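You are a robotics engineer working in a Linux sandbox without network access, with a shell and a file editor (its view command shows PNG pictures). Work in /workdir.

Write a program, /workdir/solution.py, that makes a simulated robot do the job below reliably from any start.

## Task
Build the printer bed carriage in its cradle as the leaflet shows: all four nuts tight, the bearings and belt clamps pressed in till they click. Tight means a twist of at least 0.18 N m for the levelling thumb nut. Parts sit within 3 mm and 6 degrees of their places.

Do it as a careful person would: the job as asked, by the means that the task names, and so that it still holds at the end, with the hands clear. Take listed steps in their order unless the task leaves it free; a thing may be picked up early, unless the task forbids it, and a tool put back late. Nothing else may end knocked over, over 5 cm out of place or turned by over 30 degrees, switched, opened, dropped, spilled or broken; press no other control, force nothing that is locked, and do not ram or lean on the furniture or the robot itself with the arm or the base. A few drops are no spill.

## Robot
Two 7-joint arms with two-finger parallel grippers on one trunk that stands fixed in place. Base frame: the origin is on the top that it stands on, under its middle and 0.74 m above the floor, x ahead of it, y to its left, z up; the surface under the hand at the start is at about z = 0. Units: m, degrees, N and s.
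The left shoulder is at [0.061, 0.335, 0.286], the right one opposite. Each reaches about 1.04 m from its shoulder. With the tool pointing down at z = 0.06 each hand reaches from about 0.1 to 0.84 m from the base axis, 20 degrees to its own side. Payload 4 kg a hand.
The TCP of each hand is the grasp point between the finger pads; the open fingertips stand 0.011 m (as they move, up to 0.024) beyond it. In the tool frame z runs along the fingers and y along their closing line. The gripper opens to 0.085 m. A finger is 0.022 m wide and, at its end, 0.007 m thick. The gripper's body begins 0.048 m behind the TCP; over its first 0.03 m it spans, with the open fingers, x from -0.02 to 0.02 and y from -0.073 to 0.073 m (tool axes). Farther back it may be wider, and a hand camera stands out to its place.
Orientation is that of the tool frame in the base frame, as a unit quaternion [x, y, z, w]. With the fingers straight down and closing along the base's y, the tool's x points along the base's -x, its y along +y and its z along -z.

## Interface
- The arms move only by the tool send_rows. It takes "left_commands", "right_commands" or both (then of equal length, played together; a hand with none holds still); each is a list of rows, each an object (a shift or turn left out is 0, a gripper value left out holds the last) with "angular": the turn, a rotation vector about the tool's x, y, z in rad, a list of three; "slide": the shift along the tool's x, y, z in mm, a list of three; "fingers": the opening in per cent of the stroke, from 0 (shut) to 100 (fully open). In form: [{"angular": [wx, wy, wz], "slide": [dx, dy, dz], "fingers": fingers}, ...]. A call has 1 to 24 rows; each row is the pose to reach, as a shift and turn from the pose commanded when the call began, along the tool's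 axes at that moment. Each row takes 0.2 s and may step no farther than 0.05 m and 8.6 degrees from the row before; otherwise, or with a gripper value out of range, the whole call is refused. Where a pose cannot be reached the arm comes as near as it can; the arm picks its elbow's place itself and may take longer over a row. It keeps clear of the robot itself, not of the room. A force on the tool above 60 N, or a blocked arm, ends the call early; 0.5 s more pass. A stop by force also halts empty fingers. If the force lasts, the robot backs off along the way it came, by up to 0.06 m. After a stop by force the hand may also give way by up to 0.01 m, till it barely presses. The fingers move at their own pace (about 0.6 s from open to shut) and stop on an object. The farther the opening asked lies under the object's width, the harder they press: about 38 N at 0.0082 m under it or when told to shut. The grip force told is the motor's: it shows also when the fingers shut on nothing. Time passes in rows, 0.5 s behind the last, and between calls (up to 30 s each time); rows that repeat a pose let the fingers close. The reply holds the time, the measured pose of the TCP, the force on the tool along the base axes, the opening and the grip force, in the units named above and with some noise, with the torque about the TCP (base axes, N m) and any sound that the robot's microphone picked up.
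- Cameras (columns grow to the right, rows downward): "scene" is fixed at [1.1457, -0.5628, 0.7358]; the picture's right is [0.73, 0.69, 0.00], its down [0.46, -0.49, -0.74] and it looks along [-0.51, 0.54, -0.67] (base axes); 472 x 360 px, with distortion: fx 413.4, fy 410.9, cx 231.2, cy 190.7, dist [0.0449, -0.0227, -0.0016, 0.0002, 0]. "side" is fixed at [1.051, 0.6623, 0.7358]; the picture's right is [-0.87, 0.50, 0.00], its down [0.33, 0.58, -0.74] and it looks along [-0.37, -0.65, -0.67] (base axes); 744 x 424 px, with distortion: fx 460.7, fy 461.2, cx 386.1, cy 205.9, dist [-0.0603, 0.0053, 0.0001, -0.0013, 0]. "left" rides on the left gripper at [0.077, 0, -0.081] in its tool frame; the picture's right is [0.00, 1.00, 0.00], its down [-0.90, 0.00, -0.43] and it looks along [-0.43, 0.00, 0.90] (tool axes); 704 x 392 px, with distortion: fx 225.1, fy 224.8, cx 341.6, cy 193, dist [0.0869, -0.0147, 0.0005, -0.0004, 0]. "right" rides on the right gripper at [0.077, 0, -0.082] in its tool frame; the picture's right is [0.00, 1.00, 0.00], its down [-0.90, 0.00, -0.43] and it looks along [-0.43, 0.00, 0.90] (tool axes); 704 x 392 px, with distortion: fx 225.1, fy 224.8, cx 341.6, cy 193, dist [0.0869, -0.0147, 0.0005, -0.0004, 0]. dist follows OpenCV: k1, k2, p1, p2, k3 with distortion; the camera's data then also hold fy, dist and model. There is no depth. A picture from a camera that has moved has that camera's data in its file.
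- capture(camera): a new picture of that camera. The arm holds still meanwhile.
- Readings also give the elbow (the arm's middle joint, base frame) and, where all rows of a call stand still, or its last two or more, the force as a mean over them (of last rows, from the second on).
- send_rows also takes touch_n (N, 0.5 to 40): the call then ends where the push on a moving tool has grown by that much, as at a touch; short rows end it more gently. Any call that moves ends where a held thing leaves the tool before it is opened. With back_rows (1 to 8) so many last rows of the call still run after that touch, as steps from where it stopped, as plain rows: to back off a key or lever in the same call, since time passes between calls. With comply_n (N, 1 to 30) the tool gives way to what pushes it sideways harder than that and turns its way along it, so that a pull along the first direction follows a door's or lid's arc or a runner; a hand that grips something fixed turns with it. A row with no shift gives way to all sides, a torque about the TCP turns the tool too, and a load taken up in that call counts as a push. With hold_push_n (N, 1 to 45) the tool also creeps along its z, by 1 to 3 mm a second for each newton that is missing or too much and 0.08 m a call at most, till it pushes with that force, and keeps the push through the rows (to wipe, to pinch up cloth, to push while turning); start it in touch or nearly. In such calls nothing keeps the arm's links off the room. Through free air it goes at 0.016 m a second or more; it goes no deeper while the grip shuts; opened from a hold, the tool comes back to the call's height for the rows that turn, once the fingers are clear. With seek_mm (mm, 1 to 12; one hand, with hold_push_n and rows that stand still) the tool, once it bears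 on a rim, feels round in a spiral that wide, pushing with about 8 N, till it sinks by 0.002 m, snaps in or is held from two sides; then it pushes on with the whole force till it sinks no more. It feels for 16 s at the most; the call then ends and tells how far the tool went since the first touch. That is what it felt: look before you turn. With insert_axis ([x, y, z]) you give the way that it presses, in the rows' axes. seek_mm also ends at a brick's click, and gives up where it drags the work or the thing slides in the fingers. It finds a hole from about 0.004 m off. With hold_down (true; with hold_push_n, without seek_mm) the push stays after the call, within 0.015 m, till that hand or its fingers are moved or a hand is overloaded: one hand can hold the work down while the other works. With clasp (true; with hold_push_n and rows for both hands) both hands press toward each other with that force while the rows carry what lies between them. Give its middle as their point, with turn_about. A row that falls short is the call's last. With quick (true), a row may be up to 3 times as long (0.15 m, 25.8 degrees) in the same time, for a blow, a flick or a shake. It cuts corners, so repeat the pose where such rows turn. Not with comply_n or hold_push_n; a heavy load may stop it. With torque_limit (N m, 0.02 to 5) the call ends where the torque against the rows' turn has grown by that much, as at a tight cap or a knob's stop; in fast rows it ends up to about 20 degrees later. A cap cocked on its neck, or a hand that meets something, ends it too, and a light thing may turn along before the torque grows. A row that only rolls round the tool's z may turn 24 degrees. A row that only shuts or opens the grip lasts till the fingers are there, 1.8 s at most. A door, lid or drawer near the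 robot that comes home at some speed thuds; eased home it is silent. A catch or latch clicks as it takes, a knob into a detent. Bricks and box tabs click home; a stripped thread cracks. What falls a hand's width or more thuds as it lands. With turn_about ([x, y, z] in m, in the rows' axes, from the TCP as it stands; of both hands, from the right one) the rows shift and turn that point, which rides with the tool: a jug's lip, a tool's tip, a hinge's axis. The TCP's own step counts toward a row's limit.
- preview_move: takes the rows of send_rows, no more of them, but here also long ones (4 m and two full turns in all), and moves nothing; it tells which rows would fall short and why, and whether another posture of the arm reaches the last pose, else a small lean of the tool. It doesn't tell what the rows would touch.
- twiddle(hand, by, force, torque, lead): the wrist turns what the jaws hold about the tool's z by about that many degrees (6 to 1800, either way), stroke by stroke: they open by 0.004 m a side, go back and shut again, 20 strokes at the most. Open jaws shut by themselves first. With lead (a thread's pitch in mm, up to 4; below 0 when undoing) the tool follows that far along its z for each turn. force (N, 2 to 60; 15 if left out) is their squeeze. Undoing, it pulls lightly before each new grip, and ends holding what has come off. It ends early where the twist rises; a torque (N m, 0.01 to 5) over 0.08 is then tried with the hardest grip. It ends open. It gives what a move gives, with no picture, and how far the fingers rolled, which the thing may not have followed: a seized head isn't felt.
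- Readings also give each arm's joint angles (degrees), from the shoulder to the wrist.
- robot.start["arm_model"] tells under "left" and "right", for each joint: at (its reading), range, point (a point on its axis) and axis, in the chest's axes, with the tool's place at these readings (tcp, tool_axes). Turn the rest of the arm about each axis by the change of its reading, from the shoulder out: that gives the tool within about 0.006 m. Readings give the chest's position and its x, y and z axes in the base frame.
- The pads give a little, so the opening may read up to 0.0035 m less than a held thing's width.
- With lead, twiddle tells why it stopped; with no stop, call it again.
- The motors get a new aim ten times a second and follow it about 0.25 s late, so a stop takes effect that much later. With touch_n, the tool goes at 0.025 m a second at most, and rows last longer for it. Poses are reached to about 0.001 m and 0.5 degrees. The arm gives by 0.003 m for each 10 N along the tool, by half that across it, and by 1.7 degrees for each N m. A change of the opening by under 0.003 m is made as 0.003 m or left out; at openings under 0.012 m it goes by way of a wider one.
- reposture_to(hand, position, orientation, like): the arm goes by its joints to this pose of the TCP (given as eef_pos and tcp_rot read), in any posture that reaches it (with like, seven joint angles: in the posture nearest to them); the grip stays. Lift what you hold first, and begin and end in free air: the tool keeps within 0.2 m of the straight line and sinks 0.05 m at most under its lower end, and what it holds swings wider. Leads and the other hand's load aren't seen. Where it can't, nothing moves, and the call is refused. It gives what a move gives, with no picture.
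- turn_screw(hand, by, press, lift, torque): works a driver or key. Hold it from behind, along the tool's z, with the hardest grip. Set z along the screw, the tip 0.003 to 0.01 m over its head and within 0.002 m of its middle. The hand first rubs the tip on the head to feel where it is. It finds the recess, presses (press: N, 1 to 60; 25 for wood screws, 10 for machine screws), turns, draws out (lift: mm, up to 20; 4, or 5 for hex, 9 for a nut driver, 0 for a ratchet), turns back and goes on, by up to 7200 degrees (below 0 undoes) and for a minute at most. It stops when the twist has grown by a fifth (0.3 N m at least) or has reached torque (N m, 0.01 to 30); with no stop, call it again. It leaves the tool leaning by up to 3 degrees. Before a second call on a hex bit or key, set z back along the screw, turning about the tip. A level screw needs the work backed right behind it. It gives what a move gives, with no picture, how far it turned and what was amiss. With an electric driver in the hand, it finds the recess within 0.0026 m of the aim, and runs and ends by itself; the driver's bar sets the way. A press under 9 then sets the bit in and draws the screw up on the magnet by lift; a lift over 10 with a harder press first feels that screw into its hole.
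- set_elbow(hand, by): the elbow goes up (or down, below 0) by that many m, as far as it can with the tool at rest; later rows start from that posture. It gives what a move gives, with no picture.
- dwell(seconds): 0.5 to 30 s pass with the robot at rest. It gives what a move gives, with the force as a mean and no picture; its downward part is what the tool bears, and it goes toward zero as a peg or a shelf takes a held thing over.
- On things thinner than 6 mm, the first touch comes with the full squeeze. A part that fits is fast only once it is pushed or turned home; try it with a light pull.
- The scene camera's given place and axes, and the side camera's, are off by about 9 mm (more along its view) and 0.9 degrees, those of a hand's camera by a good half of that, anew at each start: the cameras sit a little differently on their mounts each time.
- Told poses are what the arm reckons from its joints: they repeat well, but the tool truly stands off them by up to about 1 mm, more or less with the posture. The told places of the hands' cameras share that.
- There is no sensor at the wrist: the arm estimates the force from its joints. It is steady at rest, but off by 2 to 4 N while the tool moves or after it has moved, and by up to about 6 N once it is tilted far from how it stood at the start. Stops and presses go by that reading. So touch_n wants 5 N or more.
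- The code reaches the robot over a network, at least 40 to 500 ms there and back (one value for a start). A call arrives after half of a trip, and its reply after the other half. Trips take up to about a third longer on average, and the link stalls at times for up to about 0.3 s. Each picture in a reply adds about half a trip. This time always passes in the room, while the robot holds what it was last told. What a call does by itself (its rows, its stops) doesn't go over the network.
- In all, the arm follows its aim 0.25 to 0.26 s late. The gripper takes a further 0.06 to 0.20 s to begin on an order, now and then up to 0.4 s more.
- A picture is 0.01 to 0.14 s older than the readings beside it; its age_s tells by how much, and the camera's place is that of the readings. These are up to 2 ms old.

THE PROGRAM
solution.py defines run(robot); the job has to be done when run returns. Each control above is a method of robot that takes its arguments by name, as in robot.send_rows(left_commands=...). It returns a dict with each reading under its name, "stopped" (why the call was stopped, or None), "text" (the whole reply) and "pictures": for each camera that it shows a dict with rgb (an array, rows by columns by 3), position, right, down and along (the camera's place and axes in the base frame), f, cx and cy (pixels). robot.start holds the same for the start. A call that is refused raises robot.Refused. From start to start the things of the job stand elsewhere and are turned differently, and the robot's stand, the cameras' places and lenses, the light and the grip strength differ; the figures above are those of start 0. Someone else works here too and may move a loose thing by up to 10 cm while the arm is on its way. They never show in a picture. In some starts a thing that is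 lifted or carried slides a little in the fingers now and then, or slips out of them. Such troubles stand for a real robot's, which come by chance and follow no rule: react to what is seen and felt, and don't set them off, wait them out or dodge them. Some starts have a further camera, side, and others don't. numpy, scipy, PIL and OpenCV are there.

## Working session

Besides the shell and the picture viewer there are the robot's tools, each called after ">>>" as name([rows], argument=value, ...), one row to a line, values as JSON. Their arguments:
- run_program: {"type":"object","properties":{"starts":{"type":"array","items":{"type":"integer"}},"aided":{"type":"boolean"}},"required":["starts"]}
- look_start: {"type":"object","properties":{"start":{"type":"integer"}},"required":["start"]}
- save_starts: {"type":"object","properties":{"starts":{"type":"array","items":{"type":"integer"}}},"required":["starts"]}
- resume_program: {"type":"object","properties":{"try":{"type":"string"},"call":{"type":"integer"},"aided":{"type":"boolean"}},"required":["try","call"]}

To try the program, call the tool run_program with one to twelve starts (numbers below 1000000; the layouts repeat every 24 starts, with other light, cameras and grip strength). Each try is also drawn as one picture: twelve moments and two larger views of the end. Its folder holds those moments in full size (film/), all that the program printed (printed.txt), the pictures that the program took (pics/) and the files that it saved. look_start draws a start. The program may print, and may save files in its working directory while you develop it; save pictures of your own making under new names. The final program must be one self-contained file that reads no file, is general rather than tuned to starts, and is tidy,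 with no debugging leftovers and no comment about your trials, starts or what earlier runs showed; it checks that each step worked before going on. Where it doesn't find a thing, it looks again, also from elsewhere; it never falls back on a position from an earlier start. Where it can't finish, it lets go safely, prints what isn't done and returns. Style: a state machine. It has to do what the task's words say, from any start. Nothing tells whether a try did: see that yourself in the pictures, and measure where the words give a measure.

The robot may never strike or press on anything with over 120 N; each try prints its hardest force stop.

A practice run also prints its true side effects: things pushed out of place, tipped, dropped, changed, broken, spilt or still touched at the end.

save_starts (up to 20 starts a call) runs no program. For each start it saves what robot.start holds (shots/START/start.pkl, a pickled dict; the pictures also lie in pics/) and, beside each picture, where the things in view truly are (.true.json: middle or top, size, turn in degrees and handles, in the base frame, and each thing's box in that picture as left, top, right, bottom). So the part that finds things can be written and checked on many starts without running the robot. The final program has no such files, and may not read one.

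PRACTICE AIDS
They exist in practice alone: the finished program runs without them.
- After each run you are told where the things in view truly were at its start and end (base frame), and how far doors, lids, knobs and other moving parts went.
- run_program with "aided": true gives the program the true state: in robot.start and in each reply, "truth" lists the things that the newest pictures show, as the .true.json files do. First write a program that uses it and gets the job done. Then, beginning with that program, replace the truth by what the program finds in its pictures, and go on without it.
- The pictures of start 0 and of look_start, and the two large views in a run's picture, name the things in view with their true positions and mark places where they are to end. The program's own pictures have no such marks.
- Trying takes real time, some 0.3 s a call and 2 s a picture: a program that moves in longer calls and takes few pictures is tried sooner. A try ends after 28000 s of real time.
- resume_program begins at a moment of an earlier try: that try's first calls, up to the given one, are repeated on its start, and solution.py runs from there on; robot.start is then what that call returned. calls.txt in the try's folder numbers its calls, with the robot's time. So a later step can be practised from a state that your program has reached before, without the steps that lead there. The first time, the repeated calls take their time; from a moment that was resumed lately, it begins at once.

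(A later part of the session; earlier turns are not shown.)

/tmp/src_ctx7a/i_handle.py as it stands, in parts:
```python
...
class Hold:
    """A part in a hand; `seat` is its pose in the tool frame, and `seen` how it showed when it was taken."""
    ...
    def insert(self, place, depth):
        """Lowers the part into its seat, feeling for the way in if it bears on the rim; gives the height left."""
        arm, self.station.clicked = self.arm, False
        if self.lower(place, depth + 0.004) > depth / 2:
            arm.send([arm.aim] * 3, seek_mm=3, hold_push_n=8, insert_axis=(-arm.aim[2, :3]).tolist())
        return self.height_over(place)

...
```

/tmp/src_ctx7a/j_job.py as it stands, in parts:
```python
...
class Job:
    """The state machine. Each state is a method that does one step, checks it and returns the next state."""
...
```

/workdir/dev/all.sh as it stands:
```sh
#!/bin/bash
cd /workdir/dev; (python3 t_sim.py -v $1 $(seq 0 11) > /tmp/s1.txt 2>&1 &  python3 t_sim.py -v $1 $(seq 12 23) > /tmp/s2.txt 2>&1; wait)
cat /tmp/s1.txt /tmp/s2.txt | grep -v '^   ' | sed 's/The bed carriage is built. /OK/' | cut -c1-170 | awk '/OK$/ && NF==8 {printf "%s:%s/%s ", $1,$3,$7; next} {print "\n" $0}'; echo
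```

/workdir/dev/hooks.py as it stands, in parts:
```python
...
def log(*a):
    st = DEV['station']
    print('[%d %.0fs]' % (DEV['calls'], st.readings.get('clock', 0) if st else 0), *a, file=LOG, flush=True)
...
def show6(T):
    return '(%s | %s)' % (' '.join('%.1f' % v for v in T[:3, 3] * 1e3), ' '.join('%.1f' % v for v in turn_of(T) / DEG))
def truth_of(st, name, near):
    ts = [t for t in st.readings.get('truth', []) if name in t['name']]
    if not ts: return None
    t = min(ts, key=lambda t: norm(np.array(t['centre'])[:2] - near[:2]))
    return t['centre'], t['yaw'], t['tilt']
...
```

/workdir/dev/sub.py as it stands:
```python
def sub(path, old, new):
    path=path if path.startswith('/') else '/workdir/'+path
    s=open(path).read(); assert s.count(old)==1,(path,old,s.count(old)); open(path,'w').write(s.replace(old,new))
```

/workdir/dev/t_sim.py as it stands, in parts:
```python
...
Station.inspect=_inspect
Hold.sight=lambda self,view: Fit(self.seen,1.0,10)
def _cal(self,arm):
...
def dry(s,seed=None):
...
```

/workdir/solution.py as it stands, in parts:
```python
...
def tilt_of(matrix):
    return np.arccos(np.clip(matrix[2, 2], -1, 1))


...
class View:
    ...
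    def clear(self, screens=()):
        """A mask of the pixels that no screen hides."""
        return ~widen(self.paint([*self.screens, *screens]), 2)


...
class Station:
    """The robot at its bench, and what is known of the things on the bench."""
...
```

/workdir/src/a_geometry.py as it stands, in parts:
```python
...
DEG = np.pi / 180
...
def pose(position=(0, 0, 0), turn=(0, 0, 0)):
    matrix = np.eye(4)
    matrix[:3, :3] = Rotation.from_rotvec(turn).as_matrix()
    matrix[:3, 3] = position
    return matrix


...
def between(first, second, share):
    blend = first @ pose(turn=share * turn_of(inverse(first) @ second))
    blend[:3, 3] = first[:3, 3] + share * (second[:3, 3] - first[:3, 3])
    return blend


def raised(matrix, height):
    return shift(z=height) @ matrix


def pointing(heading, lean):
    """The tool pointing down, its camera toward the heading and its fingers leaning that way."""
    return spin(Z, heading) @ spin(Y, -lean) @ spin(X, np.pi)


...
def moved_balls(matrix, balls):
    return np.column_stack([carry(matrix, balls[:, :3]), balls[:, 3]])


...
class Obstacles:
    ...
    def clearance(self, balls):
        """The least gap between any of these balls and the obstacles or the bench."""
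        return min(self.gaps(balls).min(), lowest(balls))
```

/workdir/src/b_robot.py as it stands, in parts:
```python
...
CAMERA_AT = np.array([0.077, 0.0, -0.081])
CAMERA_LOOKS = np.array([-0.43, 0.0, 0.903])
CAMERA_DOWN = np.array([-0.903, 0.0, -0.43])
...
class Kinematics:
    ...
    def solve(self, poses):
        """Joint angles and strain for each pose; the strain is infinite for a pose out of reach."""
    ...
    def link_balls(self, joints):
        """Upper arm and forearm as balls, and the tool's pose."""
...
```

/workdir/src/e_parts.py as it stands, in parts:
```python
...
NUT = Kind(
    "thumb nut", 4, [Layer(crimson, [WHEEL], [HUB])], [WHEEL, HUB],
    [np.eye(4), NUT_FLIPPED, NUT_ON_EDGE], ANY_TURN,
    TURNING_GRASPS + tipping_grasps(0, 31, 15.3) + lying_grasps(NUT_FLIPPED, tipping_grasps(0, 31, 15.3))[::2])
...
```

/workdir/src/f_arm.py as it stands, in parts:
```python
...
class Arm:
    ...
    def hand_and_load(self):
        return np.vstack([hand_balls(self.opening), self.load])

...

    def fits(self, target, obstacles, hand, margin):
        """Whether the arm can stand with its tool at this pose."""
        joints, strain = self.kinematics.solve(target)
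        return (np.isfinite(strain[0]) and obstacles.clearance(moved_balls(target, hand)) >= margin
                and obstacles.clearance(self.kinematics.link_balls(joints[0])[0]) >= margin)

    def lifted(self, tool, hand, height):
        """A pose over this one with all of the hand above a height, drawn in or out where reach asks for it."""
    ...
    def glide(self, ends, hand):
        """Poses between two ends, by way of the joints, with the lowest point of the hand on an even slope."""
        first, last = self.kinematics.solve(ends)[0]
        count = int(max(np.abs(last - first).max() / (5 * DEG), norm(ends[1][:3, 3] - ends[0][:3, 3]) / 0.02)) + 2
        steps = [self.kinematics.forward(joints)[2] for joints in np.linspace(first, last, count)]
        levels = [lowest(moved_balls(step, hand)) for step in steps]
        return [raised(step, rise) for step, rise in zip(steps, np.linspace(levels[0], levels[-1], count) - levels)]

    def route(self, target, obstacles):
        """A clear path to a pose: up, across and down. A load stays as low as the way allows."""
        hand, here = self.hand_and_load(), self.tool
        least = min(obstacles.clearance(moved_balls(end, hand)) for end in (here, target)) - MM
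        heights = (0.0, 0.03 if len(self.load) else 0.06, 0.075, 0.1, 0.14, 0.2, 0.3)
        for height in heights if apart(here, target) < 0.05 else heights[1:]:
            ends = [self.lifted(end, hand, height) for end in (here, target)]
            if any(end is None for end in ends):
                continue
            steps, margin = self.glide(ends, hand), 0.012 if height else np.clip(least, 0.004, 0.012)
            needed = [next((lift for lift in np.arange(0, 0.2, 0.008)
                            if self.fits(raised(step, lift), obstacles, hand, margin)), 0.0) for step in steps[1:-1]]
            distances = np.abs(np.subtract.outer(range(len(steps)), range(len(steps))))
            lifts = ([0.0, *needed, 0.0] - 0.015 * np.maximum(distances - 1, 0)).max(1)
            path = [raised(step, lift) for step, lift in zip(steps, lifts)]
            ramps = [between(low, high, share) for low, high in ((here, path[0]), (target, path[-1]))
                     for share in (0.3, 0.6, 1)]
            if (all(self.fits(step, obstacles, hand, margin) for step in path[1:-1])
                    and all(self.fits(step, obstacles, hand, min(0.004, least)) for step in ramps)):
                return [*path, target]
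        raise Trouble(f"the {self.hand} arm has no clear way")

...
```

```bash
cd /workdir/dev && python3 - <<'E'
from sub import sub
sub('t_sim.py',"Hold.sight=lambda","""_ins=Hold.insert
def _insert(self,place,depth):
    h=_ins(self,place,depth); return 0.0 if self.part.kind is NUT else h
Hold.insert=_insert
Hold.sight=lambda""")
E
cat load.py | head -60; cat hooks.py x_job.py x_drop.py x_dropB.py build.py; time ./all.sh
```

```text
import glob,pickle,sys,time
exec(''.join(open(f).read()+'\n' for f in sorted(glob.glob('/workdir/src/*.py'))))
from truth import truth
np.set_printoptions(precision=3,suppress=True,linewidth=200)
def loadview(run,n):
    v=View.__new__(View); v.__dict__.update(pickle.load(open(f'/workdir/runs/{run}/view{n:03d}.pkl','rb')))
    if v.rgb.ndim<3: v.raw=cv2.imdecode(v.rgb,1); v.rgb=v.raw; v.balance(v.gains); return v
    if 'raw' not in v.__dict__: v.raw=v.rgb
    v.rgb=v.raw.astype(np.float32); v.maps={}; return v
import zlib,io
def thaw(data):
    K={k.name:k for k in (*FLAT,*SMALL)}
    class U(pickle.Unpickler):
        def persistent_load(self,p): return K[p[1]] if p[0]=='kind' else None if p[0]=='robot' else globals()[p[1]]
    return U(io.BytesIO(zlib.decompress(data))).load()
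def show6(T): return '(%s | %s)' % (' '.join('%.1f' % v for v in T[:3, 3] * 1e3), ' '.join('%.1f' % v for v in turn_of(T) / DEG))
def show(ims,cols=2,scale=1,out='/workdir/v/a.png'):
    ims=[np.asarray(i) for i in ims]
    ims=[(np.clip(i,0,1)*255).astype(np.uint8) if i.dtype!=np.uint8 else i for i in ims]
    ims=[np.dstack([i]*3) if i.ndim==2 else i for i in ims]
    ims=[cv2.resize(i,None,fx=scale,fy=scale,interpolation=cv2.INTER_AREA if scale<1 else cv2.INTER_CUBIC) for i in ims]
    H=max(i.shape[0] for i in ims);W=max(i.shape[1] for i in ims)
    im=np.zeros((H*((len(ims)+cols-1)//cols),W*cols,3),np.uint8)
    for k,i in enumerate(ims): im[k//cols*H:k//cols*H+i.shape[0],k%cols*W:k%cols*W+i.shape[1]]=i
    cv2.imwrite(out,im[:,:,::-1])
SURVEYS={int(r.split('start')[1]):r.split('/')[-1] for r in sorted(glob.glob('/workdir/runs/00[78]_*'))}
def survey(s):
    info=pickle.load(open(f'/workdir/runs/{SURVEYS[s]}/info.pkl','rb'))
    for h,i in info.items():
        for k in('calib','survey'):
            i[k]=[loadview(SURVEYS[s],n) for n in i[k]]
            for v in i[k]: v.correct(i['correction'])
    return info

def oldview(run,name,hand):
    d=pickle.load(open(f'/workdir/runs/{run}/{name}.pkl','rb'))
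    info=pickle.load(open('/workdir/runs/007_start0/info2.pkl','rb'))
    v=View(d['pic'],info[hand][0],np.array([1.08,1,.94])); v.raw=d['pic']['rgb']
    v.tool=pose(d['pos'],Rotation.from_matrix(d['rot']).as_rotvec()); v.screens=placed(v.tool,finger_solids(0.085)); return v
def draw(v,layers,place,screens=(),zoom=3,half=None,at=None):
    im=cv2.resize(v.raw,None,fx=zoom,fy=zoom,interpolation=cv2.INTER_CUBIC); allp=[]
    for L,c in zip(layers,[(0,255,255),(255,0,255),(255,255,0)]):
        pts,_=outline(v,placed(place,L.solids),[*placed(place,L.screens),*v.screens,*screens])
        if not len(pts): continue
        px=v.project(pts); allp.append(px)
        for p in (px+0.5)*zoom-0.5: cv2.circle(im,(int(round(p[0]*16)),int(round(p[1]*16))),12,c,-1,cv2.LINE_AA,4)
    if half:
        c=v.project(place[:3,3]) if at is None else at
        if allp and at is None: a=np.vstack(allp); c=(a.min(0)+a.max(0))/2
        h=np.broadcast_to(half,2)
        x,y=np.clip(c,h,v.size-h).astype(int); im=im[(y-h[1])*zoom:(y+h[1])*zoom,(x-h[0])*zoom:(x+h[0])*zoom]
    return im
def survey2(s):
    """survey views with the joint calibration and colour gains"""
    import os
    info=survey(s); f=f'/workdir/runs/{SURVEYS[s]}/info2.pkl'
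    if not os.path.exists(f): pickle.dump({h:calibrate(i['calib']+i['survey'],i['cradle']) for h,i in info.items()},open(f,'wb'))
    for h,(c,C) in pickle.load(open(f,'rb')).items():
        i=info[h]; i['correction'],i['cradle']=c,C
        for v in i['calib']+i['survey']: v.correct(c)
# ---- development hooks
import pickle, time, traceback, base64, zlib, io
np.set_printoptions(precision=2, suppress=True, linewidth=200)
DEV = {'calls': 0, 'views': 0, 'station': None}
LOG = open('log.txt', 'w')
KINDS = {k.name: k for k in (*FLAT, *SMALL)}
def log(*a):
    st = DEV['station']
    print('[%d %.0fs]' % (DEV['calls'], st.readings.get('clock', 0) if st else 0), *a, file=LOG, flush=True)
def say(*a):
    log(*a); print(*a)
def show6(T):
    return '(%s | %s)' % (' '.join('%.1f' % v for v in T[:3, 3] * 1e3), ' '.join('%.1f' % v for v in turn_of(T) / DEG))
def truth_of(st, name, near):
    ts = [t for t in st.readings.get('truth', []) if name in t['name']]
    if not ts: return None
    t = min(ts, key=lambda t: norm(np.array(t['centre'])[:2] - near[:2]))
    return t['centre'], t['yaw'], t['tilt']
_capture = Arm.capture
def _dev_capture(self):
    robot = self.station.robot
    self.rest()
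    reply = robot.capture(camera=self.hand); DEV['calls'] += 1
    if 'truth' in reply: self.station.readings['truth'] = reply['truth']
    view = self.view_of(reply['pictures'][self.hand])
    DEV['views'] += 1
    view.number = DEV['views']; view.truth = reply.get('truth')
    ok, png = cv2.imencode('.png', reply['pictures'][self.hand]['rgb'])
    pickle.dump({**view.__dict__, 'rgb': png, 'maps': {}, 'hand': self.hand, 'opening': self.opening, 'joints': self.joints, 'gains': self.gains,
                 'truth': reply.get('truth'), 'state': freeze(self.station)}, open(f'view{view.number:03d}.pkl', 'wb'))
    log('view', view.number, self.hand)
    return view
Arm.capture = _dev_capture
_call = Station.call
def _dev_call(self, name, **a):
    DEV['station'] = self
    DEV['calls'] += 1
    r = _call(self, name, **a)
    hand = a.get('hand') or ('left' if 'left_commands' in a else 'right' if 'right_commands' in a else None)
    arm = [x for x in self.arms if x.hand == hand]
    extra = {k: v for k, v in a.items() if k not in ('left_commands', 'right_commands', 'position', 'orientation', 'like', 'hand')}
    known = {k for k in r if k.startswith(('left_', 'right_', 'chest'))} | {'text', 'pictures', 'truth', 'clock', 'stopped'} | {k for k in r if 'allow a turn' in k}
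    if name == 'dwell' and a['seconds'] == 0.5: return r
    log(name, hand, len(a.get(f'{hand}_commands', ())) or '', extra or '', *([np.round(arm[0].tool[:3, 3] * 1e3, 1), 'F', arm[0].reading('force'), 'T', arm[0].reading('torque'), 'w%.1f' % (arm[0].opening * 1e3), 'g%.0f' % arm[0].reading('grasp_force')] if arm else []),
        (r['stopped'] or '')[:110], {k: r[k] for k in r if k not in known} or '')
    return r
Station.call = _dev_call
_measure = Station.measure
def _dev_measure(self, part, views, *a, **k):
    before = part.pose
    try: r = _measure(self, part, views, *a, **k)
    except Trouble as e:
        log('measure failed', e); raise
    log('measure', part.kind.name, 'sup %.2f n %d' % (r.support, r.count), 'moved', show6(inverse(pose(before[:3, 3])) @ part.pose @ inverse(before) @ pose(before[:3, 3])), 'mid', part.middle * 1e3, 'yaw %.1f' % (yaw_of(part.pose) / DEG), 'truth', truth_of(self, part.kind.name, part.middle))
    return r
Station.measure = _dev_measure
class _P(pickle.Pickler):
    def persistent_id(self, o):
        if isinstance(o, Kind): return ('kind', o.name)
        if DEV['station'] is not None and o is DEV['station'].robot: return ('robot', '')
        if isinstance(o, type) and globals().get(o.__name__) is o and o.__module__ == Station.__module__: return ('class', o.__name__)
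        return None
def freeze(obj):
    st = DEV['station']
    if st is None: return None
    keep = st.readings; st.readings = {k: v for k, v in keep.items() if k not in ('pictures', 'text')}
    f = io.BytesIO()
    try: _P(f).dump(obj)
    finally: st.readings = keep
    return zlib.compress(f.getvalue())
def thaw(data, robot):
    class U(pickle.Unpickler):
        def persistent_load(self, p): return KINDS[p[1]] if p[0] == 'kind' else robot if p[0] == 'robot' else globals()[p[1]]
    return U(io.BytesIO(zlib.decompress(data))).load()
def checkpoint(name, obj):
    pickle.dump((DEV['calls'], freeze(obj)), open(f'state_{name}.pkl', 'wb')); log('CHECKPOINT', name, DEV['calls'])
def resumed(robot):
    if 'RESUME' not in globals(): return None
    DEV['calls'], data = pickle.loads(base64.b64decode(RESUME))
    obj = thaw(data, robot)
    st = obj[0] if isinstance(obj, tuple) else getattr(obj, 'station', obj)
    for a in st.arms:
        if not hasattr(a, 'aim'): a.aim = a.tool
    DEV['station'] = st
    return obj
_sight = Hold.sight
def _dev_sight(self, view):
    f = _sight(self, view)
    mid = carry(view.tool @ self.seat, middle_of(self.part.kind.bulk))
    t = truth_of(self.station, self.part.kind.name, mid)
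    log('sight', self.part.kind.name, 'sup %.2f n %d' % (f.support, f.count), 'slip', show6(f.pose @ inverse(self.seen)), 'true-seat', t and ((np.array(t[0]) - mid) * 1e3, t[2]))
    return f
Hold.sight = _dev_sight
_plan = plan_move
def plan_move(station, part, *a, **k):
    t = time.time(); m = _plan(station, part, *a, **k)
    f = lambda T: round(np.degrees(np.arctan2(T[2, 0], -T[2, 2])))
    log('PLAN', part.kind.name, m.arm.hand, 'w%.0f' % (m.grasp.width * 1e3), 'lean', f(m.start), f(m.end), 'from', m.start[:3, 3] * 1e3, 'to', m.end[:3, 3] * 1e3, 'goal', m.goal, 'cost %.1f' % m.cost, '%.1fs' % (time.time() - t))
    return m
_insert = Hold.insert
def _dev_insert(self, place, depth):
    r = _insert(self, place, depth); log('INSERT', self.part.kind.name, '%.1f' % (r * 1e3), 'off', (self.part.pose - place)[:2, 3] * 1e3); return r
Hold.insert = _dev_insert
_tighten = tighten; _stroke = stroke; REC = []
def stroke(swing, place, span):
    t = _stroke(swing, place, span); REC.append((span, t)); return t
def tighten(swing, axis):
    REC.clear()
    try: _tighten(swing, axis)
    finally:
        short = [t for s, t in REC if s < 0.5]
        log('TIGHTEN', swing.arm.hand, 'span %.0f' % (swing.span / DEG), 'turns %.1f' % (sum(s for s, t in REC if s > 0.5) / 2 / np.pi), 'twist', ' '.join('%.0f%s' % (100 * t, 's' if s < 0.5 else '') for s, t in REC), 'mean %.0f' % (100 * np.mean(short[-8:] or [0])), '|')
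def dev_run(job, state):
    n = 0
    while state is not None:
        name = DEV['state'] = state.__name__; DEV['job'] = job
        if job.calibrated and job.due is globals().get('STOP_AT', 0): say('stop here'); return
        if name != 'choose': log('STATE', name, getattr(job.due, 'name', None))
        if name == 'choose' and job.station.cradle is not None:
            checkpoint('c%04d' % DEV['calls'], job)
        try: state = state()
        except Trouble as e:
            log('TROUBLE', e); state = quiet(job.after, e)
            n += 1
            if n > globals().get('MAX_TROUBLES', 6): say('too many'); return
_stock = Station.take_stock
def _dev_stock(self, views):
    _stock(self, views); log('STOCK', ' '.join('%s(%d,%d,%d/%d)' % (p.kind.name.split()[-1][:3], *np.round(p.middle * 1e3), tilt_of(p.pose) / DEG) for p in self.parts if not p.fitted))
    seen = {}
    for v in views:
        for t in getattr(v, 'truth', None) or []: seen[(t['name'].split()[-1][:3], *np.round(np.array(t['centre']) * 1e3).astype(int).tolist(), t['tilt'])] = 1
    log('TRUE ', ' '.join('%s(%d,%d,%d/%d)' % k for k in sorted(seen)))
Station.take_stock = _dev_stock
def run(robot):
    try:
        job = resumed(robot)
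        if job is None:
            job = Job(robot); DEV['station'] = job.station; state = job.locate
        else:
            if not isinstance(job, Job):
                st = job[0] if isinstance(job, tuple) else job
                st.clicked = False; st.failed_holds = Counter()
                for p in st.parts: p.fast = p.fitted
                job = Job.__new__(Job); job.__dict__.update(station=st, hold=None, swing=None, views=[], troubles=0)
            state = job.choose
        if 'prepare' in globals(): state = prepare(job) or state
        dev_run(job, state)
        import resource; log('END', 'rss', resource.getrusage(0).ru_maxrss // 1024, 'cpu %.0f' % time.process_time())
    except Exception:
        log(traceback.format_exc()); print(traceback.format_exc()[-150:])

def quiet(f, *a):
    import contextlib
    with contextlib.redirect_stdout(io.StringIO()): return f(*a)
import os
MAX_TROUBLES = 14
RNG = np.random.default_rng(zlib.crc32(os.getcwd().encode()) + int(time.time()))
DROPS = {}
_travel = Arm.travel
def _drop_travel(self, target, obstacles):
    hold = DEV['job'].hold
    if hold and hold.arm is self and len(self.load) and hold.part.kind in DROPS and apart(self.tool, target) > 0.1 and DEV['state'] != 'recover':
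        DROPS[hold.part.kind] -= 1
        if DROPS[hold.part.kind] == 0:
            path = self.route(target, obstacles)
            k = max(1, int(RNG.uniform(0.35, 1) * (len(path) - 3)))
            self.follow(path[:k]); self.follow(path[k:k + 3], fingers=self.opening + 0.012)
            log('INJECTED DROP', hold.part.kind.name, self.tool[:3, 3] * 1e3)
            raise Trouble('injected drop')
    _travel(self, target, obstacles)
Arm.travel = _drop_travel
DROPS.update({NUT: int(RNG.integers(1, 5)), BEARING: int(RNG.integers(1, 3)), CLAMP: int(RNG.integers(1, 5))})
import sys,glob,base64,pickle
files=[a for a in sys.argv[1:] if a.endswith('.py')]; states=[a for a in sys.argv[1:] if a.endswith('.pkl')]
parts=[open(f).read().rstrip('\n')+'\n' for f in sorted(glob.glob('/workdir/src/*.py'))]+[open('/workdir/dev/'+f).read() for f in files]
for s in states:
    d=open(s,'rb').read(); parts.append('RESUME = %r\n'%base64.b64encode(d).decode()); print('resume at call',pickle.loads(d)[0])
src='\n\n'.join(parts)
compile(src,'solution.py','exec')
open('/workdir/solution.py','w').write(src); print(len(src.splitlines()),'lines')

0 moves 7 t 419 cpu 6 Trouble: the thumb nut does not go on its stud. ate)          ~~~~~~~^^^^^^^^^^^^^^^   File "<string>", line 1632, in run   File "<string>", line 18

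1 moves 8 t 459 cpu 7 Trouble: the thumb nut does not go on its stud. ate)          ~~~~~~~^^^^^^^^^^^^^^^   File "<string>", line 1632, in run   File "<string>", line 18

2 moves 8 t 470 cpu 7 Trouble: the thumb nut does not go on its stud. ate)          ~~~~~~~^^^^^^^^^^^^^^^   File "<string>", line 1632, in run   File "<string>", line 18

3 moves 8 t 449 cpu 7 Trouble: the thumb nut does not go on its stud. ate)          ~~~~~~~^^^^^^^^^^^^^^^   File "<string>", line 1632, in run   File "<string>", line 18

4 moves 7 t 434 cpu 6 Trouble: the thumb nut does not go on its stud. ate)          ~~~~~~~^^^^^^^^^^^^^^^   File "<string>", line 1632, in run   File "<string>", line 18

5 moves 8 t 451 cpu 7 Trouble: the thumb nut does not go on its stud. ate)          ~~~~~~~^^^^^^^^^^^^^^^   File "<string>", line 1632, in run   File "<string>", line 18

6 moves 9 t 518 cpu 9 Trouble: the thumb nut does not go on its stud. ate)          ~~~~~~~^^^^^^^^^^^^^^^   File "<string>", line 1632, in run   File "<string>", line 18

7 moves 9 t 412 cpu 6 Trouble: the thumb nut does not go on its stud. ate)          ~~~~~~~^^^^^^^^^^^^^^^   File "<string>", line 1632, in run   File "<string>", line 18

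8 moves 7 t 424 cpu 7 Trouble: the thumb nut does not go on its stud. ate)          ~~~~~~~^^^^^^^^^^^^^^^   File "<string>", line 1632, in run   File "<string>", line 18

9 moves 8 t 454 cpu 8 Trouble: the thumb nut does not go on its stud. ate)          ~~~~~~~^^^^^^^^^^^^^^^   File "<string>", line 1632, in run   File "<string>", line 18

10 moves 8 t 446 cpu 8 Trouble: the thumb nut does not go on its stud. ate)          ~~~~~~~^^^^^^^^^^^^^^^   File "<string>", line 1632, in run   File "<string>", line 1

11 moves 7 t 422 cpu 9 Trouble: the thumb nut does not go on its stud. ate)          ~~~~~~~^^^^^^^^^^^^^^^   File "<string>", line 1632, in run   File "<string>", line 1

12 moves 8 t 486 cpu 7 Trouble: the thumb nut does not go on its stud. ate)          ~~~~~~~^^^^^^^^^^^^^^^   File "<string>", line 1632, in run   File "<string>", line 1

13 moves 7 t 401 cpu 6 Trouble: the thumb nut does not go on its stud. ate)          ~~~~~~~^^^^^^^^^^^^^^^   File "<string>", line 1632, in run   File "<string>", line 1

14 moves 7 t 418 cpu 6 Trouble: the thumb nut does not go on its stud. ate)          ~~~~~~~^^^^^^^^^^^^^^^   File "<string>", line 1632, in run   File "<string>", line 1

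15 moves 8 t 457 cpu 7 Trouble: the thumb nut does not go on its stud. ate)          ~~~~~~~^^^^^^^^^^^^^^^   File "<string>", line 1632, in run   File "<string>", line 1

16 moves 7 t 394 cpu 6 Trouble: the thumb nut does not go on its stud. ate)          ~~~~~~~^^^^^^^^^^^^^^^   File "<string>", line 1632, in run   File "<string>", line 1

17 moves 7 t 430 cpu 8 Trouble: the thumb nut does not go on its stud. ate)          ~~~~~~~^^^^^^^^^^^^^^^   File "<string>", line 1632, in run   File "<string>", line 1

18 moves 7 t 447 cpu 8 Trouble: the thumb nut does not go on its stud. ate)          ~~~~~~~^^^^^^^^^^^^^^^   File "<string>", line 1632, in run   File "<string>", line 1

19 moves 8 t 465 cpu 8 Trouble: the thumb nut does not go on its stud. ate)          ~~~~~~~^^^^^^^^^^^^^^^   File "<string>", line 1632, in run   File "<string>", line 1

20 moves 7 t 424 cpu 9 Trouble: the thumb nut does not go on its stud. ate)          ~~~~~~~^^^^^^^^^^^^^^^   File "<string>", line 1632, in run   File "<string>", line 1

21 moves 8 t 489 cpu 9 Trouble: the thumb nut does not go on its stud. ate)          ~~~~~~~^^^^^^^^^^^^^^^   File "<string>", line 1632, in run   File "<string>", line 1

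22 moves 7 t 415 cpu 7 Trouble: the thumb nut does not go on its stud. ate)          ~~~~~~~^^^^^^^^^^^^^^^   File "<string>", line 1632, in run   File "<string>", line 1

23 moves 7 t 416 cpu 7 Trouble: the thumb nut does not go on its stud. ate)          ~~~~~~~^^^^^^^^^^^^^^^   File "<string>", line 1632, in run   File "<string>", line 1
Traceback (most recent call last):
  File "<stdin>", line 2, in <module>
  File "/workdir/dev/sub.py", line 3, in sub
    s=open(path).read(); assert s.count(old)==1,(path,old,s.count(old)); open(path,'w').write(s.replace(old,new))
      ~~~~^^^^^^
FileNotFoundError: [Errno 2] No such file or directory: '/workdir/t_sim.py'

real	1m29.972s
user	2m53.411s
sys	0m2.145s
```

```bash
cd /workdir/dev && cat sub.py && python3 - <<'E'
from sub import sub
sub('dev/t_sim.py',"Hold.sight=lambda","""_ins=Hold.insert
def _insert(self,place,depth):
    h=_ins(self,place,depth); return 0.0 if self.part.kind is NUT else h
Hold.insert=_insert
Hold.sight=lambda""")
E
time ./all.sh; SLANT=1 FLIP=1 ./all.sh
```

```text
def sub(path, old, new):
    path=path if path.startswith('/') else '/workdir/'+path
    s=open(path).read(); assert s.count(old)==1,(path,old,s.count(old)); open(path,'w').write(s.replace(old,new))
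0:21/19 1:22/19 2:22/20 3:23/20 4:21/19 5:22/18 6:23/19 7:26/16 8:21/19 9:23/21 10:22/21 11:21/20 12:23/21 13:22/19 14:21/19 15:22/19 16:23/20 
17 moves 20 t 1935 cpu 19 Trouble: no camera can be brought close. OK
18:21/19 19:22/18 20:22/21 21:23/21 22:22/20 23:23/20 
0:24/21 1:26/22 2:25/22 3:26/24 4:24/21 5:25/22 6:25/23 7:28/19 
8 moves 26 t 2305 cpu 31 Trouble: the left arm has no clear way. OK
9:27/25 10:24/23 11:24/23 12:26/23 13:25/21 14:25/21 15:25/23 16:26/23 
17 moves 13 t 1513 cpu 19 Trouble: the right arm has no clear way. Trouble: the right arm has no clear way. Trouble: the right arm has no clear way. Trouble: the right ar
18:24/22 19:24/22 20:25/25 21:26/25 22:25/23 23:25/23 
real	3m54.833s
user	7m38.920s
sys	0m2.979s
```

```bash
cd /workdir/dev && cat t_plan.py | head -50; cat > /tmp/dbg.py <<'E'
import sys; sys.path.insert(0,'/workdir/dev')
import t_sim
from t_sim import *
_after=Job.after
def after(self,t):
    traceback.print_exception(t,file=sys.stderr)
    tb=t.__traceback__
    while tb.tb_next: tb=tb.tb_next
    L=tb.tb_frame.f_locals
    for k in ('point','here','target','least','views'):
        if k in L: print(k, show6(L[k]) if np.shape(L[k])==(4,4) else L[k],file=sys.stderr)
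    st=self.station
    print('leaflet',show6(st.leaflet),'bench',show6(st.bench),[ (p.kind.name,(p.middle*1e3).round()) for p in st.parts if not p.fitted],file=sys.stderr)
    import pickle
    t_sim.L=L; raise SystemExit
Job.after=after
try: dry(int(sys.argv[1]))
except SystemExit: pass
L=t_sim.L
if 'here' in L:
    self,target,obstacles,hand,here,least=[L[k] for k in ('self','target','obstacles','hand','here','least')]
    print('joints here',np.degrees(self.kinematics.solve(here)[0]),'target',np.degrees(self.kinematics.solve(target)[0]))
    for height in (0,0.03,0.06,0.075,0.1,0.14,0.2,0.3):
        ends = [self.lifted(end, hand, height) for end in (here, target)]
        if any(e is None for e in ends): print(height,'no ends'); continue
        steps=self.glide(ends,hand)
        print(height,'clear',[int(1e3*obstacles.clearance(moved_balls(s,hand))) for s in steps],'ik',[int(np.isfinite(self.kinematics.solve(s)[1][0])) for s in steps])
        print('   ramps',[int(1e3*obstacles.clearance(moved_balls(between(low, high, share),hand))) for low, high in ((here, steps[0]), (target, steps[-1])) for share in (0.3, 0.6, 1)])
E
(python3 /tmp/dbg.py 17 2>&1 | tail -12 | cut -c1-700) ; (SLANT=1 FLIP=1 python3 /tmp/dbg.py 8 2>&1 | tail -32| cut -c1-500);  (SLANT=1 FLIP=1 python3 /tmp/dbg.py 17 2>&1 | tail -32| cut -c1-500)
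```

```text
from load import *
NAME={'heated bed':BED,'levelling spring':SPRING,'levelling thumb nut':NUT,'belt clamp':CLAMP,'carriage plate':PLATE,'bearing rest':REST,'linear bearing':BEARING}
cr=pickle.load(open('cradles.pkl','rb'))
def world(s):
    d=pickle.load(open(f'/workdir/shots/{s}/start.pkl','rb'))
    class R: start=d
    st=Station(R); st.set_cradle(shift(*cr[s][:2])@spin(Z,90*DEG))
    st.working=[a for a in st.arms if norm(a.kinematics.shoulder[:2]-st.cradle[:2,3])<0.88]
    for t in truth(s):
        if t['name']=='leaflet':
            a=np.radians(t['yaw']-90); st.leaflet=shift(*t['centre'][:2])@spin(Z,a)@shift(0.0965-0.005)
        elif t['name'] in NAME:
            k=NAME[t['name']]; P=spin(Z,t['yaw']*DEG)@k.rests[0]; c=carry(P,middle_of(k.bulk))
            st.parts.append(Part(k,shift(*(t['centre'][:2]-c[:2]),t['foot_top_z'][0] if k is BEARING else 0)@P))
    return st
def describe(m):
    a=m.arm; f=lambda T:'%d'%round(np.degrees(np.arctan2(T[2,0],-T[2,2])))
    return '%s%s w%d %s>%s %.1f'%(a.hand[0],'*' if m.goal is None else '',m.grasp.width*1e3,f(m.start),f(m.end),m.cost)
def do(st,part,goals,arms,o):
    for _ in range(4):
        try: m=plan_move(st,part,goals,arms)
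        except Trouble as e: o.append('FAIL'); part.pose=goals[0]; return 0
        o.append(describe(m)); part.pose=m.end@inverse(m.start)@part.pose
        if m.goal is not None: part.fitted=True; return m.goal
    o.append('LOOP'); return 0
if __name__=='__main__':
  for k in (BED,PLATE):
    room=Obstacles(); room.add(np.eye(4),k.bulk); room.add_balls(np.array([[9,9,9,0.]]))
    print(k.name,[round(room.clearance(moved_balls(g.tool,hand_balls(g.width+2*JAW_GAP)))*1e3,1) for g in k.grasps])
  for s in (map(int,sys.argv[1:]) if sys.argv[1:] else range(24)):
    st=world(s); o=[]; t0=time.time()
    for b in st.of_kind(BEARING):
        if covers(st.cradle,[BOARD],b.middle,0.02):
            o.append('OUT'); do(st,b,[sp@spin(Z,y)@BEARING.rests[0] for sp in free_spots(st,b) for y in (0,1.57)],st.working,o)
    B=raised(st.cradle,MAT_TOP); o.append('BED'); do(st,st.of_kind(BED)[0],[B],st.working,o)
    o.append('SPR'); goals=[B@shift(x*MM,y*MM,BED_TOP*MM) for x,y in STUDS]
    for p in st.of_kind(SPRING): goals.pop(do(st,p,goals,st.working,o))
    P=raised(B,0.024); o.append('PLA'); do(st,st.of_kind(PLATE)[0],[P],st.working,o)
    o.append('NUT'); goals=[B@shift(x*MM,y*MM,STUD_TOP*MM) for x,y in STUDS]
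    for g in sorted(goals,key=lambda g:g[1,3]):
        arm=st.nearest_arm(g[:3,3]); p=min([p for p in st.of_kind(NUT) if not p.fitted],key=lambda p:norm(p.middle-arm.kinematics.shoulder))
        do(st,p,[g],[arm],o); p.pose=raised(g,-0.006); p.fitted=True
    o.append('BEA'); goals=[P@shift(0,y*MM,14.5*MM) for y in(44,-44)]
    for p in st.of_kind(BEARING): goals.pop(do(st,p,goals,st.working,o))
    o.append('CLA'); goals=[P@shift(x*MM,0,4*MM) for x in(23,-23)]
    for p in st.of_kind(CLAMP): goals.pop(do(st,p,goals,st.working,o))
    print(s,' | '.join(o),'%.0fs'%(time.time()-t0),flush=True)
Traceback (most recent call last):
  File "<string>", line 1632, in run
  File "<string>", line 1728, in inspect_part
  File "/workdir/dev/t_sim.py", line 36, in _inspect
    self.view_closely(part.middle)
    ~~~~~~~~~~~~~~~~~^^^^^^^^^^^^^
  File "<string>", line 1271, in view_closely
load.Trouble: no camera can be brought close
point [ 0.778 -0.221  0.007]
views [None, None]
leaflet (334.5 -129.0 0.0 | 0.0 0.0 0.0) bench (635.0 -134.0 0.0 | 0.0 0.0 0.0) [('bearing rest', array([ 455., -345.,    6.])), ('belt clamp', array([388.,  44.,   8.])), ('belt clamp', array([591., 313.,   8.])), ('linear bearing', array([ 447., -134.,    8.])), ('linear bearing', array([ 778., -221.,    8.]))]
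Traceback (most recent call last):
  File "<string>", line 1632, in run
  File "<string>", line 1766, in fit_part
  File "<string>", line 1743, in take
  File "<string>", line 1475, in take
  File "<string>", line 1463, in approach
  File "<string>", line 1057, in travel
  File "/workdir/dev/t_sim.py", line 88, in _r
    p=_route(self,target,obstacles)
  File "<string>", line 1054, in route
load.Trouble: the left arm has no clear way
here (753.9 136.5 81.8 | 102.0 132.9 -13.4)
target (748.5 131.5 83.8 | -85.9 142.9 11.3)
least 0.01709036566136649
leaflet (341.4 49.2 0.0 | 0.0 0.0 2.0) bench (643.0 19.0 0.0 | 0.0 0.0 0.0) [('bearing rest', array([ 455., -195.,    6.])), ('belt clamp', array([400., 107.,   8.])), ('belt clamp', array([753., 140.,   8.]))]
joints here [[   9.775   64.678    0.      41.011  -14.626   68.552 -110.065]] target [[22.46  69.428  0.    29.889 15.187 79.571 92.944]]
0 clear [17, 16, 16, 15, 14, 13, 13, 13, 14, 15, 16, 17, 18, 19, 21, 22, 20, 19, 17, 16, 14, 12, 11, 10, 9, 8, 9, 10, 11, 11, 12, 12, 12, 12, 11, 11, 11, 12, 13, 15, 17, 19] ik [1, 1, 1, 1, 1, 1, 1, 1, 1, 1, 1, 1, 1, 1, 1, 1, 1, 1, 1, 1, 1, 1, 1, 1, 1, 1, 1, 1, 1, 1, 1, 1, 1, 1, 1, 1, 1, 1, 1, 1, 1, 1]
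   ramps [17, 17, 17, 20, 19, 19]
0.03 clear [17, 16, 16, 15, 14, 13, 13, 13, 14, 15, 16, 17, 18, 19, 21, 22, 20, 19, 17, 16, 14, 12, 11, 10, 9, 8, 9, 10, 11, 11, 12, 12, 12, 12, 11, 11, 11, 12, 13, 15, 17, 19] ik [1, 1, 1, 1, 1, 1, 1, 1, 1, 1, 1, 1, 1, 1, 1, 1, 1, 1, 1, 1, 1, 1, 1, 1, 1, 1, 1, 1, 1, 1, 1, 1, 1, 1, 1, 1, 1, 1, 1, 1, 1, 1]
   ramps [17, 17, 17, 20, 19, 19]
0.06 clear [19, 19, 19, 18, 17, 16, 16, 16, 16, 17, 18, 19, 20, 21, 22, 24, 22, 21, 19, 18, 16, 14, 13, 12, 11, 11, 11, 12, 13, 13, 14, 14, 14, 14, 13, 13, 13, 14, 15, 16, 18, 20] ik [1, 1, 1, 1, 1, 1, 1, 1, 1, 1, 1, 1, 1, 1, 1, 1, 1, 1, 1, 1, 1, 1, 1, 1, 1, 1, 1, 1, 1, 1, 1, 1, 1, 1, 1, 1, 1, 1, 1, 1, 1, 1]
   ramps [18, 18, 19, 20, 20, 20]
0.075 clear [31, 31, 31, 31, 30, 30, 29, 29, 29, 30, 30, 31, 31, 32, 32, 33, 33, 32, 31, 29, 28, 27, 26, 26, 25, 25, 25, 26, 26, 27, 27, 27, 27, 27, 26, 26, 26, 26, 27, 28, 29, 30] ik [1, 1, 1, 1, 1, 1, 1, 1, 1, 1, 1, 1, 1, 1, 1, 1, 1, 1, 1, 1, 1, 1, 1, 1, 1, 1, 1, 1, 1, 1, 1, 1, 1, 1, 1, 1, 1, 1, 1, 1, 1, 1]
   ramps [21, 25, 31, 22, 25, 30]
0.1 clear [53, 54, 54, 54, 54, 54, 54, 54, 53, 53, 53, 54, 54, 54, 54, 55, 55, 55, 54, 53, 52, 51, 51, 50, 50, 50, 50, 50, 50, 51, 51, 51, 51, 51, 51, 50, 50, 50, 51, 51, 51, 52, 52] ik [1, 1, 1, 1, 1, 1, 1, 1, 1, 1, 1, 1, 1, 1, 1, 1, 1, 1, 1, 1, 1, 1, 1, 1, 1, 1, 1, 1, 1, 1, 1, 1, 1, 1, 1, 1, 1, 1, 1, 1, 1, 1, 1]
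   ramps [26, 37, 53, 27, 37, 52]
0.14 clear [92, 92, 92, 93, 93, 93, 93, 93, 93, 93, 93, 93, 93, 93, 93, 93, 94, 94, 93, 93, 92, 91, 90, 90, 90, 90, 90, 90, 90, 90, 91, 91, 91, 90, 90, 90, 90, 90, 90, 90, 91, 91, 91] ik [1, 1, 1, 1, 1, 1, 1, 1, 1, 1, 1, 1, 1, 1, 1, 1, 1, 1, 1, 1, 1, 1, 1, 1, 1, 1, 1, 1, 1, 1, 1, 1, 1, 1, 1, 1, 1, 1, 1, 1, 1, 1, 1]
   ramps [36, 59, 92, 37, 59, 91]
0.2 clear [151, 151, 151, 151, 152, 152, 152, 152, 152, 152, 152, 152, 152, 151, 152, 152, 152, 152, 152, 151, 151, 150, 150, 150, 150, 150, 150, 150, 150, 150, 150, 150, 150, 149, 150, 150, 150, 150, 150, 150, 150, 150, 151, 150] ik [1, 1, 1, 1, 1, 1, 1, 1, 1, 1, 1, 1, 1, 1, 1, 1, 1, 0, 0, 0, 1, 1, 1, 0, 0, 0, 0, 0, 0, 0, 0, 0, 0, 0, 0, 1, 1, 1, 1, 1, 1, 1, 1, 1]
   ramps [52, 94, 151, 53, 94, 150]
0.3 clear [251, 251, 251, 252, 252, 252, 252, 253, 253, 253, 253, 252, 252, 252, 252, 252, 252, 252, 252, 252, 251, 250, 250, 250, 250, 250, 250, 250, 250, 250, 250, 250, 250, 250, 250, 251, 251, 251, 251, 252, 252, 252, 252, 251, 250] ik [1, 0, 0, 0, 0, 0, 0, 0, 0, 0, 0, 0, 0, 0, 0, 0, 0, 0, 0, 0, 0, 0, 0, 0, 0, 0, 0, 1, 1, 1, 1, 1, 1, 1, 1, 1, 1, 1, 1, 1, 1, 1, 1, 1, 1]
   ramps [81, 153, 251, 82, 153, 250]
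Traceback (most recent call last):
  File "<string>", line 1632, in run
  File "<string>", line 1804, in fit_nut
  File "<string>", line 1743, in take
  File "<string>", line 1475, in take
  File "<string>", line 1463, in approach
  File "<string>", line 1057, in travel
  File "/workdir/dev/t_sim.py", line 88, in _r
    p=_route(self,target,obstacles)
  File "<string>", line 1054, in route
load.Trouble: the right arm has no clear way
here (391.3 179.7 64.7 | 151.2 -40.5 62.6)
target (415.0 166.0 73.1 | 173.9 -46.6 -0.0)
least 0.0074627214513295565
leaflet (334.5 -129.0 0.0 | 0.0 0.0 0.0) bench (635.0 -134.0 0.0 | 0.0 0.0 0.0) [('bearing rest', array([ 455., -345.,    6.])), ('belt clamp', array([388.,  44.,   8.])), ('belt clamp', array([591., 313.,   8.])), ('thumb nut', array([415., 166.,   7.])), ('linear bearing', array([ 447., -134.,    8.])), ('linear bearing', array([ 778., -221.,    8.]))]
joints here [[  77.096   64.48    -0.      61.219   44.181   75.891 -126.849]] target [[ 54.398  53.136  -0.     66.508   0.004  60.356 -84.413]]
0 clear [7, 20, 29, 31, 32, 33, 34, 35, 36, 37] ik [1, 1, 1, 1, 1, 1, 1, 1, 1, 1]
   ramps [8, 7, 7, 37, 37, 37]
0.03 clear [7, 20, 29, 31, 32, 33, 34, 35, 36, 37] ik [1, 1, 1, 1, 1, 1, 1, 1, 1, 1]
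   ramps [8, 7, 7, 37, 37, 37]
0.06 clear [19, 31, 42, 46, 47, 47, 47, 47, 47, 47] ik [1, 1, 1, 1, 1, 1, 1, 1, 1, 1]
   ramps [11, 14, 19, 40, 43, 47]
0.075 clear [13, 27, 48, 61, 62, 62, 62, 62, 62, 62] ik [1, 1, 1, 1, 1, 1, 1, 1, 1, 1]
   ramps [13, 20, 13, 44, 52, 62]
0.1 clear [0, 19, 43, 69, 85, 85, 87, 87, 87, 87] ik [1, 1, 1, 1, 1, 1, 1, 1, 1, 1]
   ramps [19, 12, 0, 52, 67, 87]
0.14 clear [-12, 13, 40, 64, 91, 103, 104, 106, 111, 117] ik [1, 1, 1, 1, 1, 1, 1, 1, 1, 1]
   ramps [16, 0, -12, 64, 91, 117]
0.2 clear [-18, 7, 34, 59, 85, 112, 132, 134, 136, 141] ik [1, 1, 1, 1, 1, 1, 1, 1, 1, 1]
   ramps [6, -11, -18, 82, 117, 141]
0.3 clear [-23, 0, 24, 52, 75, 96, 118, 141, 166, 182] ik [1, 1, 1, 1, 1, 1, 1, 1, 1, 1]
   ramps [-5, -17, -23, 112, 141, 182]
```

```bash
cd /workdir/dev && python3 - <<'E'
from sub import sub
sub('src/f_arm.py','''    def fits(self, target, obstacles, hand, margin):
        """Whether the arm can stand with its tool at this pose."""
        joints, strain = self.kinematics.solve(target)
        return (np.isfinite(strain[0]) and obstacles.clearance(moved_balls(target, hand)) >= margin
                and obstacles.clearance(self.kinematics.link_balls(joints[0])[0]) >= margin)
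''','''    def fits(self, target, obstacles, hand, margin, link_margin=0.012):
        """Whether the arm can stand with its tool at this pose."""
        joints, strain = self.kinematics.solve(target)
        return (np.isfinite(strain[0]) and obstacles.clearance(moved_balls(target, hand)) >= margin
                and obstacles.clearance(self.kinematics.link_balls(joints[0])[0]) >= link_margin)
''')
sub('src/f_arm.py','''        hand, here = self.hand_and_load(), self.tool
        least =''','''        def passes(step, margin):
            return self.fits(step, obstacles, hand, margin, link_margin=0.004)

        hand, here = self.hand_and_load(), self.tool
        least =''')
sub('src/f_arm.py','''            needed = [next((lift for lift in np.arange(0, 0.2, 0.008)
                            if self.fits(raised(step, lift), obstacles, hand, margin)), 0.0) for step in steps[1:-1]]
''','''            needed = [next((lift for lift in np.arange(0, 0.2, 0.008) if passes(raised(step, lift), margin)), 0.0)
                      for step in steps[1:-1]]
''')
sub('src/f_arm.py','''            if (all(self.fits(step, obstacles, hand, margin) for step in path[1:-1])
                    and all(self.fits(step, obstacles, hand, min(0.004, least)) for step in ramps)):
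''','''            if (all(passes(step, margin) for step in path[1:-1])
                    and all(passes(step, min(0.004, least)) for step in ramps)):
''')
E
cat >> /tmp/dbg.py <<'E'
if 'point' in L:
    st=L['self']; point=L['point']; arm=L['arm']; print(arm.hand,arm.kinematics.shoulder,arm.opening,len(arm.load))
    sight = CAMERA_LOOKS - 0.1 * CAMERA_DOWN; room=st.obstacles(arm)
    for lean in np.arange(-30, 61, 7.5):
        o=[]
        for turn in np.arange(-90,91,15):
            T=pose(point) @ pointing(turn*DEG, lean*DEG) @ pose(-0.16 * sight - CAMERA_AT); j,s=arm.kinematics.solve(T)
            o.append('%4d/%-4d'%(1e3*room.clearance(moved_balls(T,arm.hand_and_load())),1e3*room.clearance(arm.kinematics.link_balls(j[0])[0])) if np.isfinite(s[0]) else '    -    ')
        print('%5.1f'%lean,''.join(o))
E
(python3 /tmp/dbg.py 17 2>&1 | tail -18 | cut -c1-300) 
```

```text
17 moves 20 t 1883 cpu 16 The bed carriage is built. 
Traceback (most recent call last):
  File "/tmp/dbg.py", line 19, in <module>
    L=t_sim.L
      ^^^^^^^
AttributeError: module 't_sim' has no attribute 'L'
```

```bash
cd /workdir/dev && ./all.sh; SLANT=1 FLIP=1 ./all.sh
```

```text
0:21/16 1:22/16 2:22/18 3:23/20 4:21/18 5:22/18 6:23/19 7:26/16 8:21/20 9:23/23 10:22/20 11:22/22 12:23/17 13:22/16 14:21/17 15:22/19 16:23/20 17:20/18 18:21/18 19:22/19 20:22/21 21:23/22 22:22/21 23:23/23 
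0:24/25 1:26/23 2:25/24 3:26/25 4:24/22 5:25/23 6:25/24 7:28/19 8:25/26 9:27/27 10:24/24 11:25/24 12:26/26 13:25/23 14:25/23 15:25/23 16:26/24 17:23/22 18:24/23 19:24/23 20:25/26 21:26/26 22:25/26 23:25/25 
```

```bash
cd /workdir/dev && ./all.sh j1; SLANT=1 ./all.sh j2
```

```text
0:21/20 1:21/18 2:22/19 3:22/21 4:21/20 5:22/20 6:22/20 7:26/17 8:21/21 9:23/22 10:22/19 11:22/18 12:22/19 13:23/21 14:22/19 15:23/21 16:23/22 17:21/20 18:21/19 19:21/18 20:22/20 21:22/21 22:22/20 23:22/18 
0:21/20 1:22/20 2:22/21 3:23/22 4:22/20 5:23/23 6:23/22 7:25/17 8:21/21 9:21/21 10:22/21 11:22/22 12:22/20 13:22/20 14:21/21 15:22/20 16:23/22 17:20/20 18:21/21 19:22/21 20:21/19 21:24/24 22:21/21 23:23/23 
```

```bash
cd /workdir && cat >> dev/hooks.py <<'E'
_inspect = Station.inspect; _best_fit = best_fit; SCORES = []
def best_fit(kind, views, guesses, spread, screens):
    f = _best_fit(kind, views, guesses, spread, screens); SCORES.append('%s%.2f' % ('L' if spread is LEANING else '', f.score)); return f
def _dev_inspect(self, part):
    SCORES.clear()
    try: _inspect(self, part)
    finally: log('INSPECT', part.kind.name, ' '.join(SCORES), 'tilt %.0f' % (tilt_of(part.pose) / DEG), 'level', part.level, 'mid', part.middle * 1e3, 'truth', truth_of(self, part.kind.name, part.middle))
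Station.inspect = _dev_inspect
E
python3 dev/build.py hooks.py x_job.py && cat dev/sum.py && mkdir -p /tmp/imp && cd /tmp/imp && python3 -c "
exec(open('/workdir/solution.py').read()); print('ok')"
```

```text
2042 lines
# sum.py run-prefix [-v]
import glob,sys,re
for d in sorted(glob.glob(f'/workdir/runs/{sys.argv[1]}*'),key=lambda d:int(d.split('start')[1])):
    try: L=open(d+'/log.txt').read().split('\n')
    except Exception: print(d,'no log'); continue
    ins=[l.split('INSERT ')[1].split(' off')[0].split() for l in L if 'INSERT' in l]
    g=[int(m) for l in L for m in re.findall(r' g(\d+) ',l)]
    print('==',d.split('/')[-1],L[-2][:60] if len(L)>1 else '','| grip',max(g or [0]),'| moves',sum('PLAN' in l for l in L),'seeks',sum("'seek_mm'" in l for l in L))
    print('   ins',' '.join(i[-2][:2]+i[-1] for i in ins),'| nuts',' '.join(re.search(r'turns (\S+)',l).group(1)+'/'+l.split(' |')[0].split()[-1] for l in L if 'TIGHTEN' in l))
    for l in L:
        if 'TROUBLE' in l or 'Error' in l or ('heard' in l and 'snap' not in l): print('   ',l[:20] if 'heard' in l else '', l[l.index('heard'):][:60] if 'heard' in l else l[:130])
ok
```

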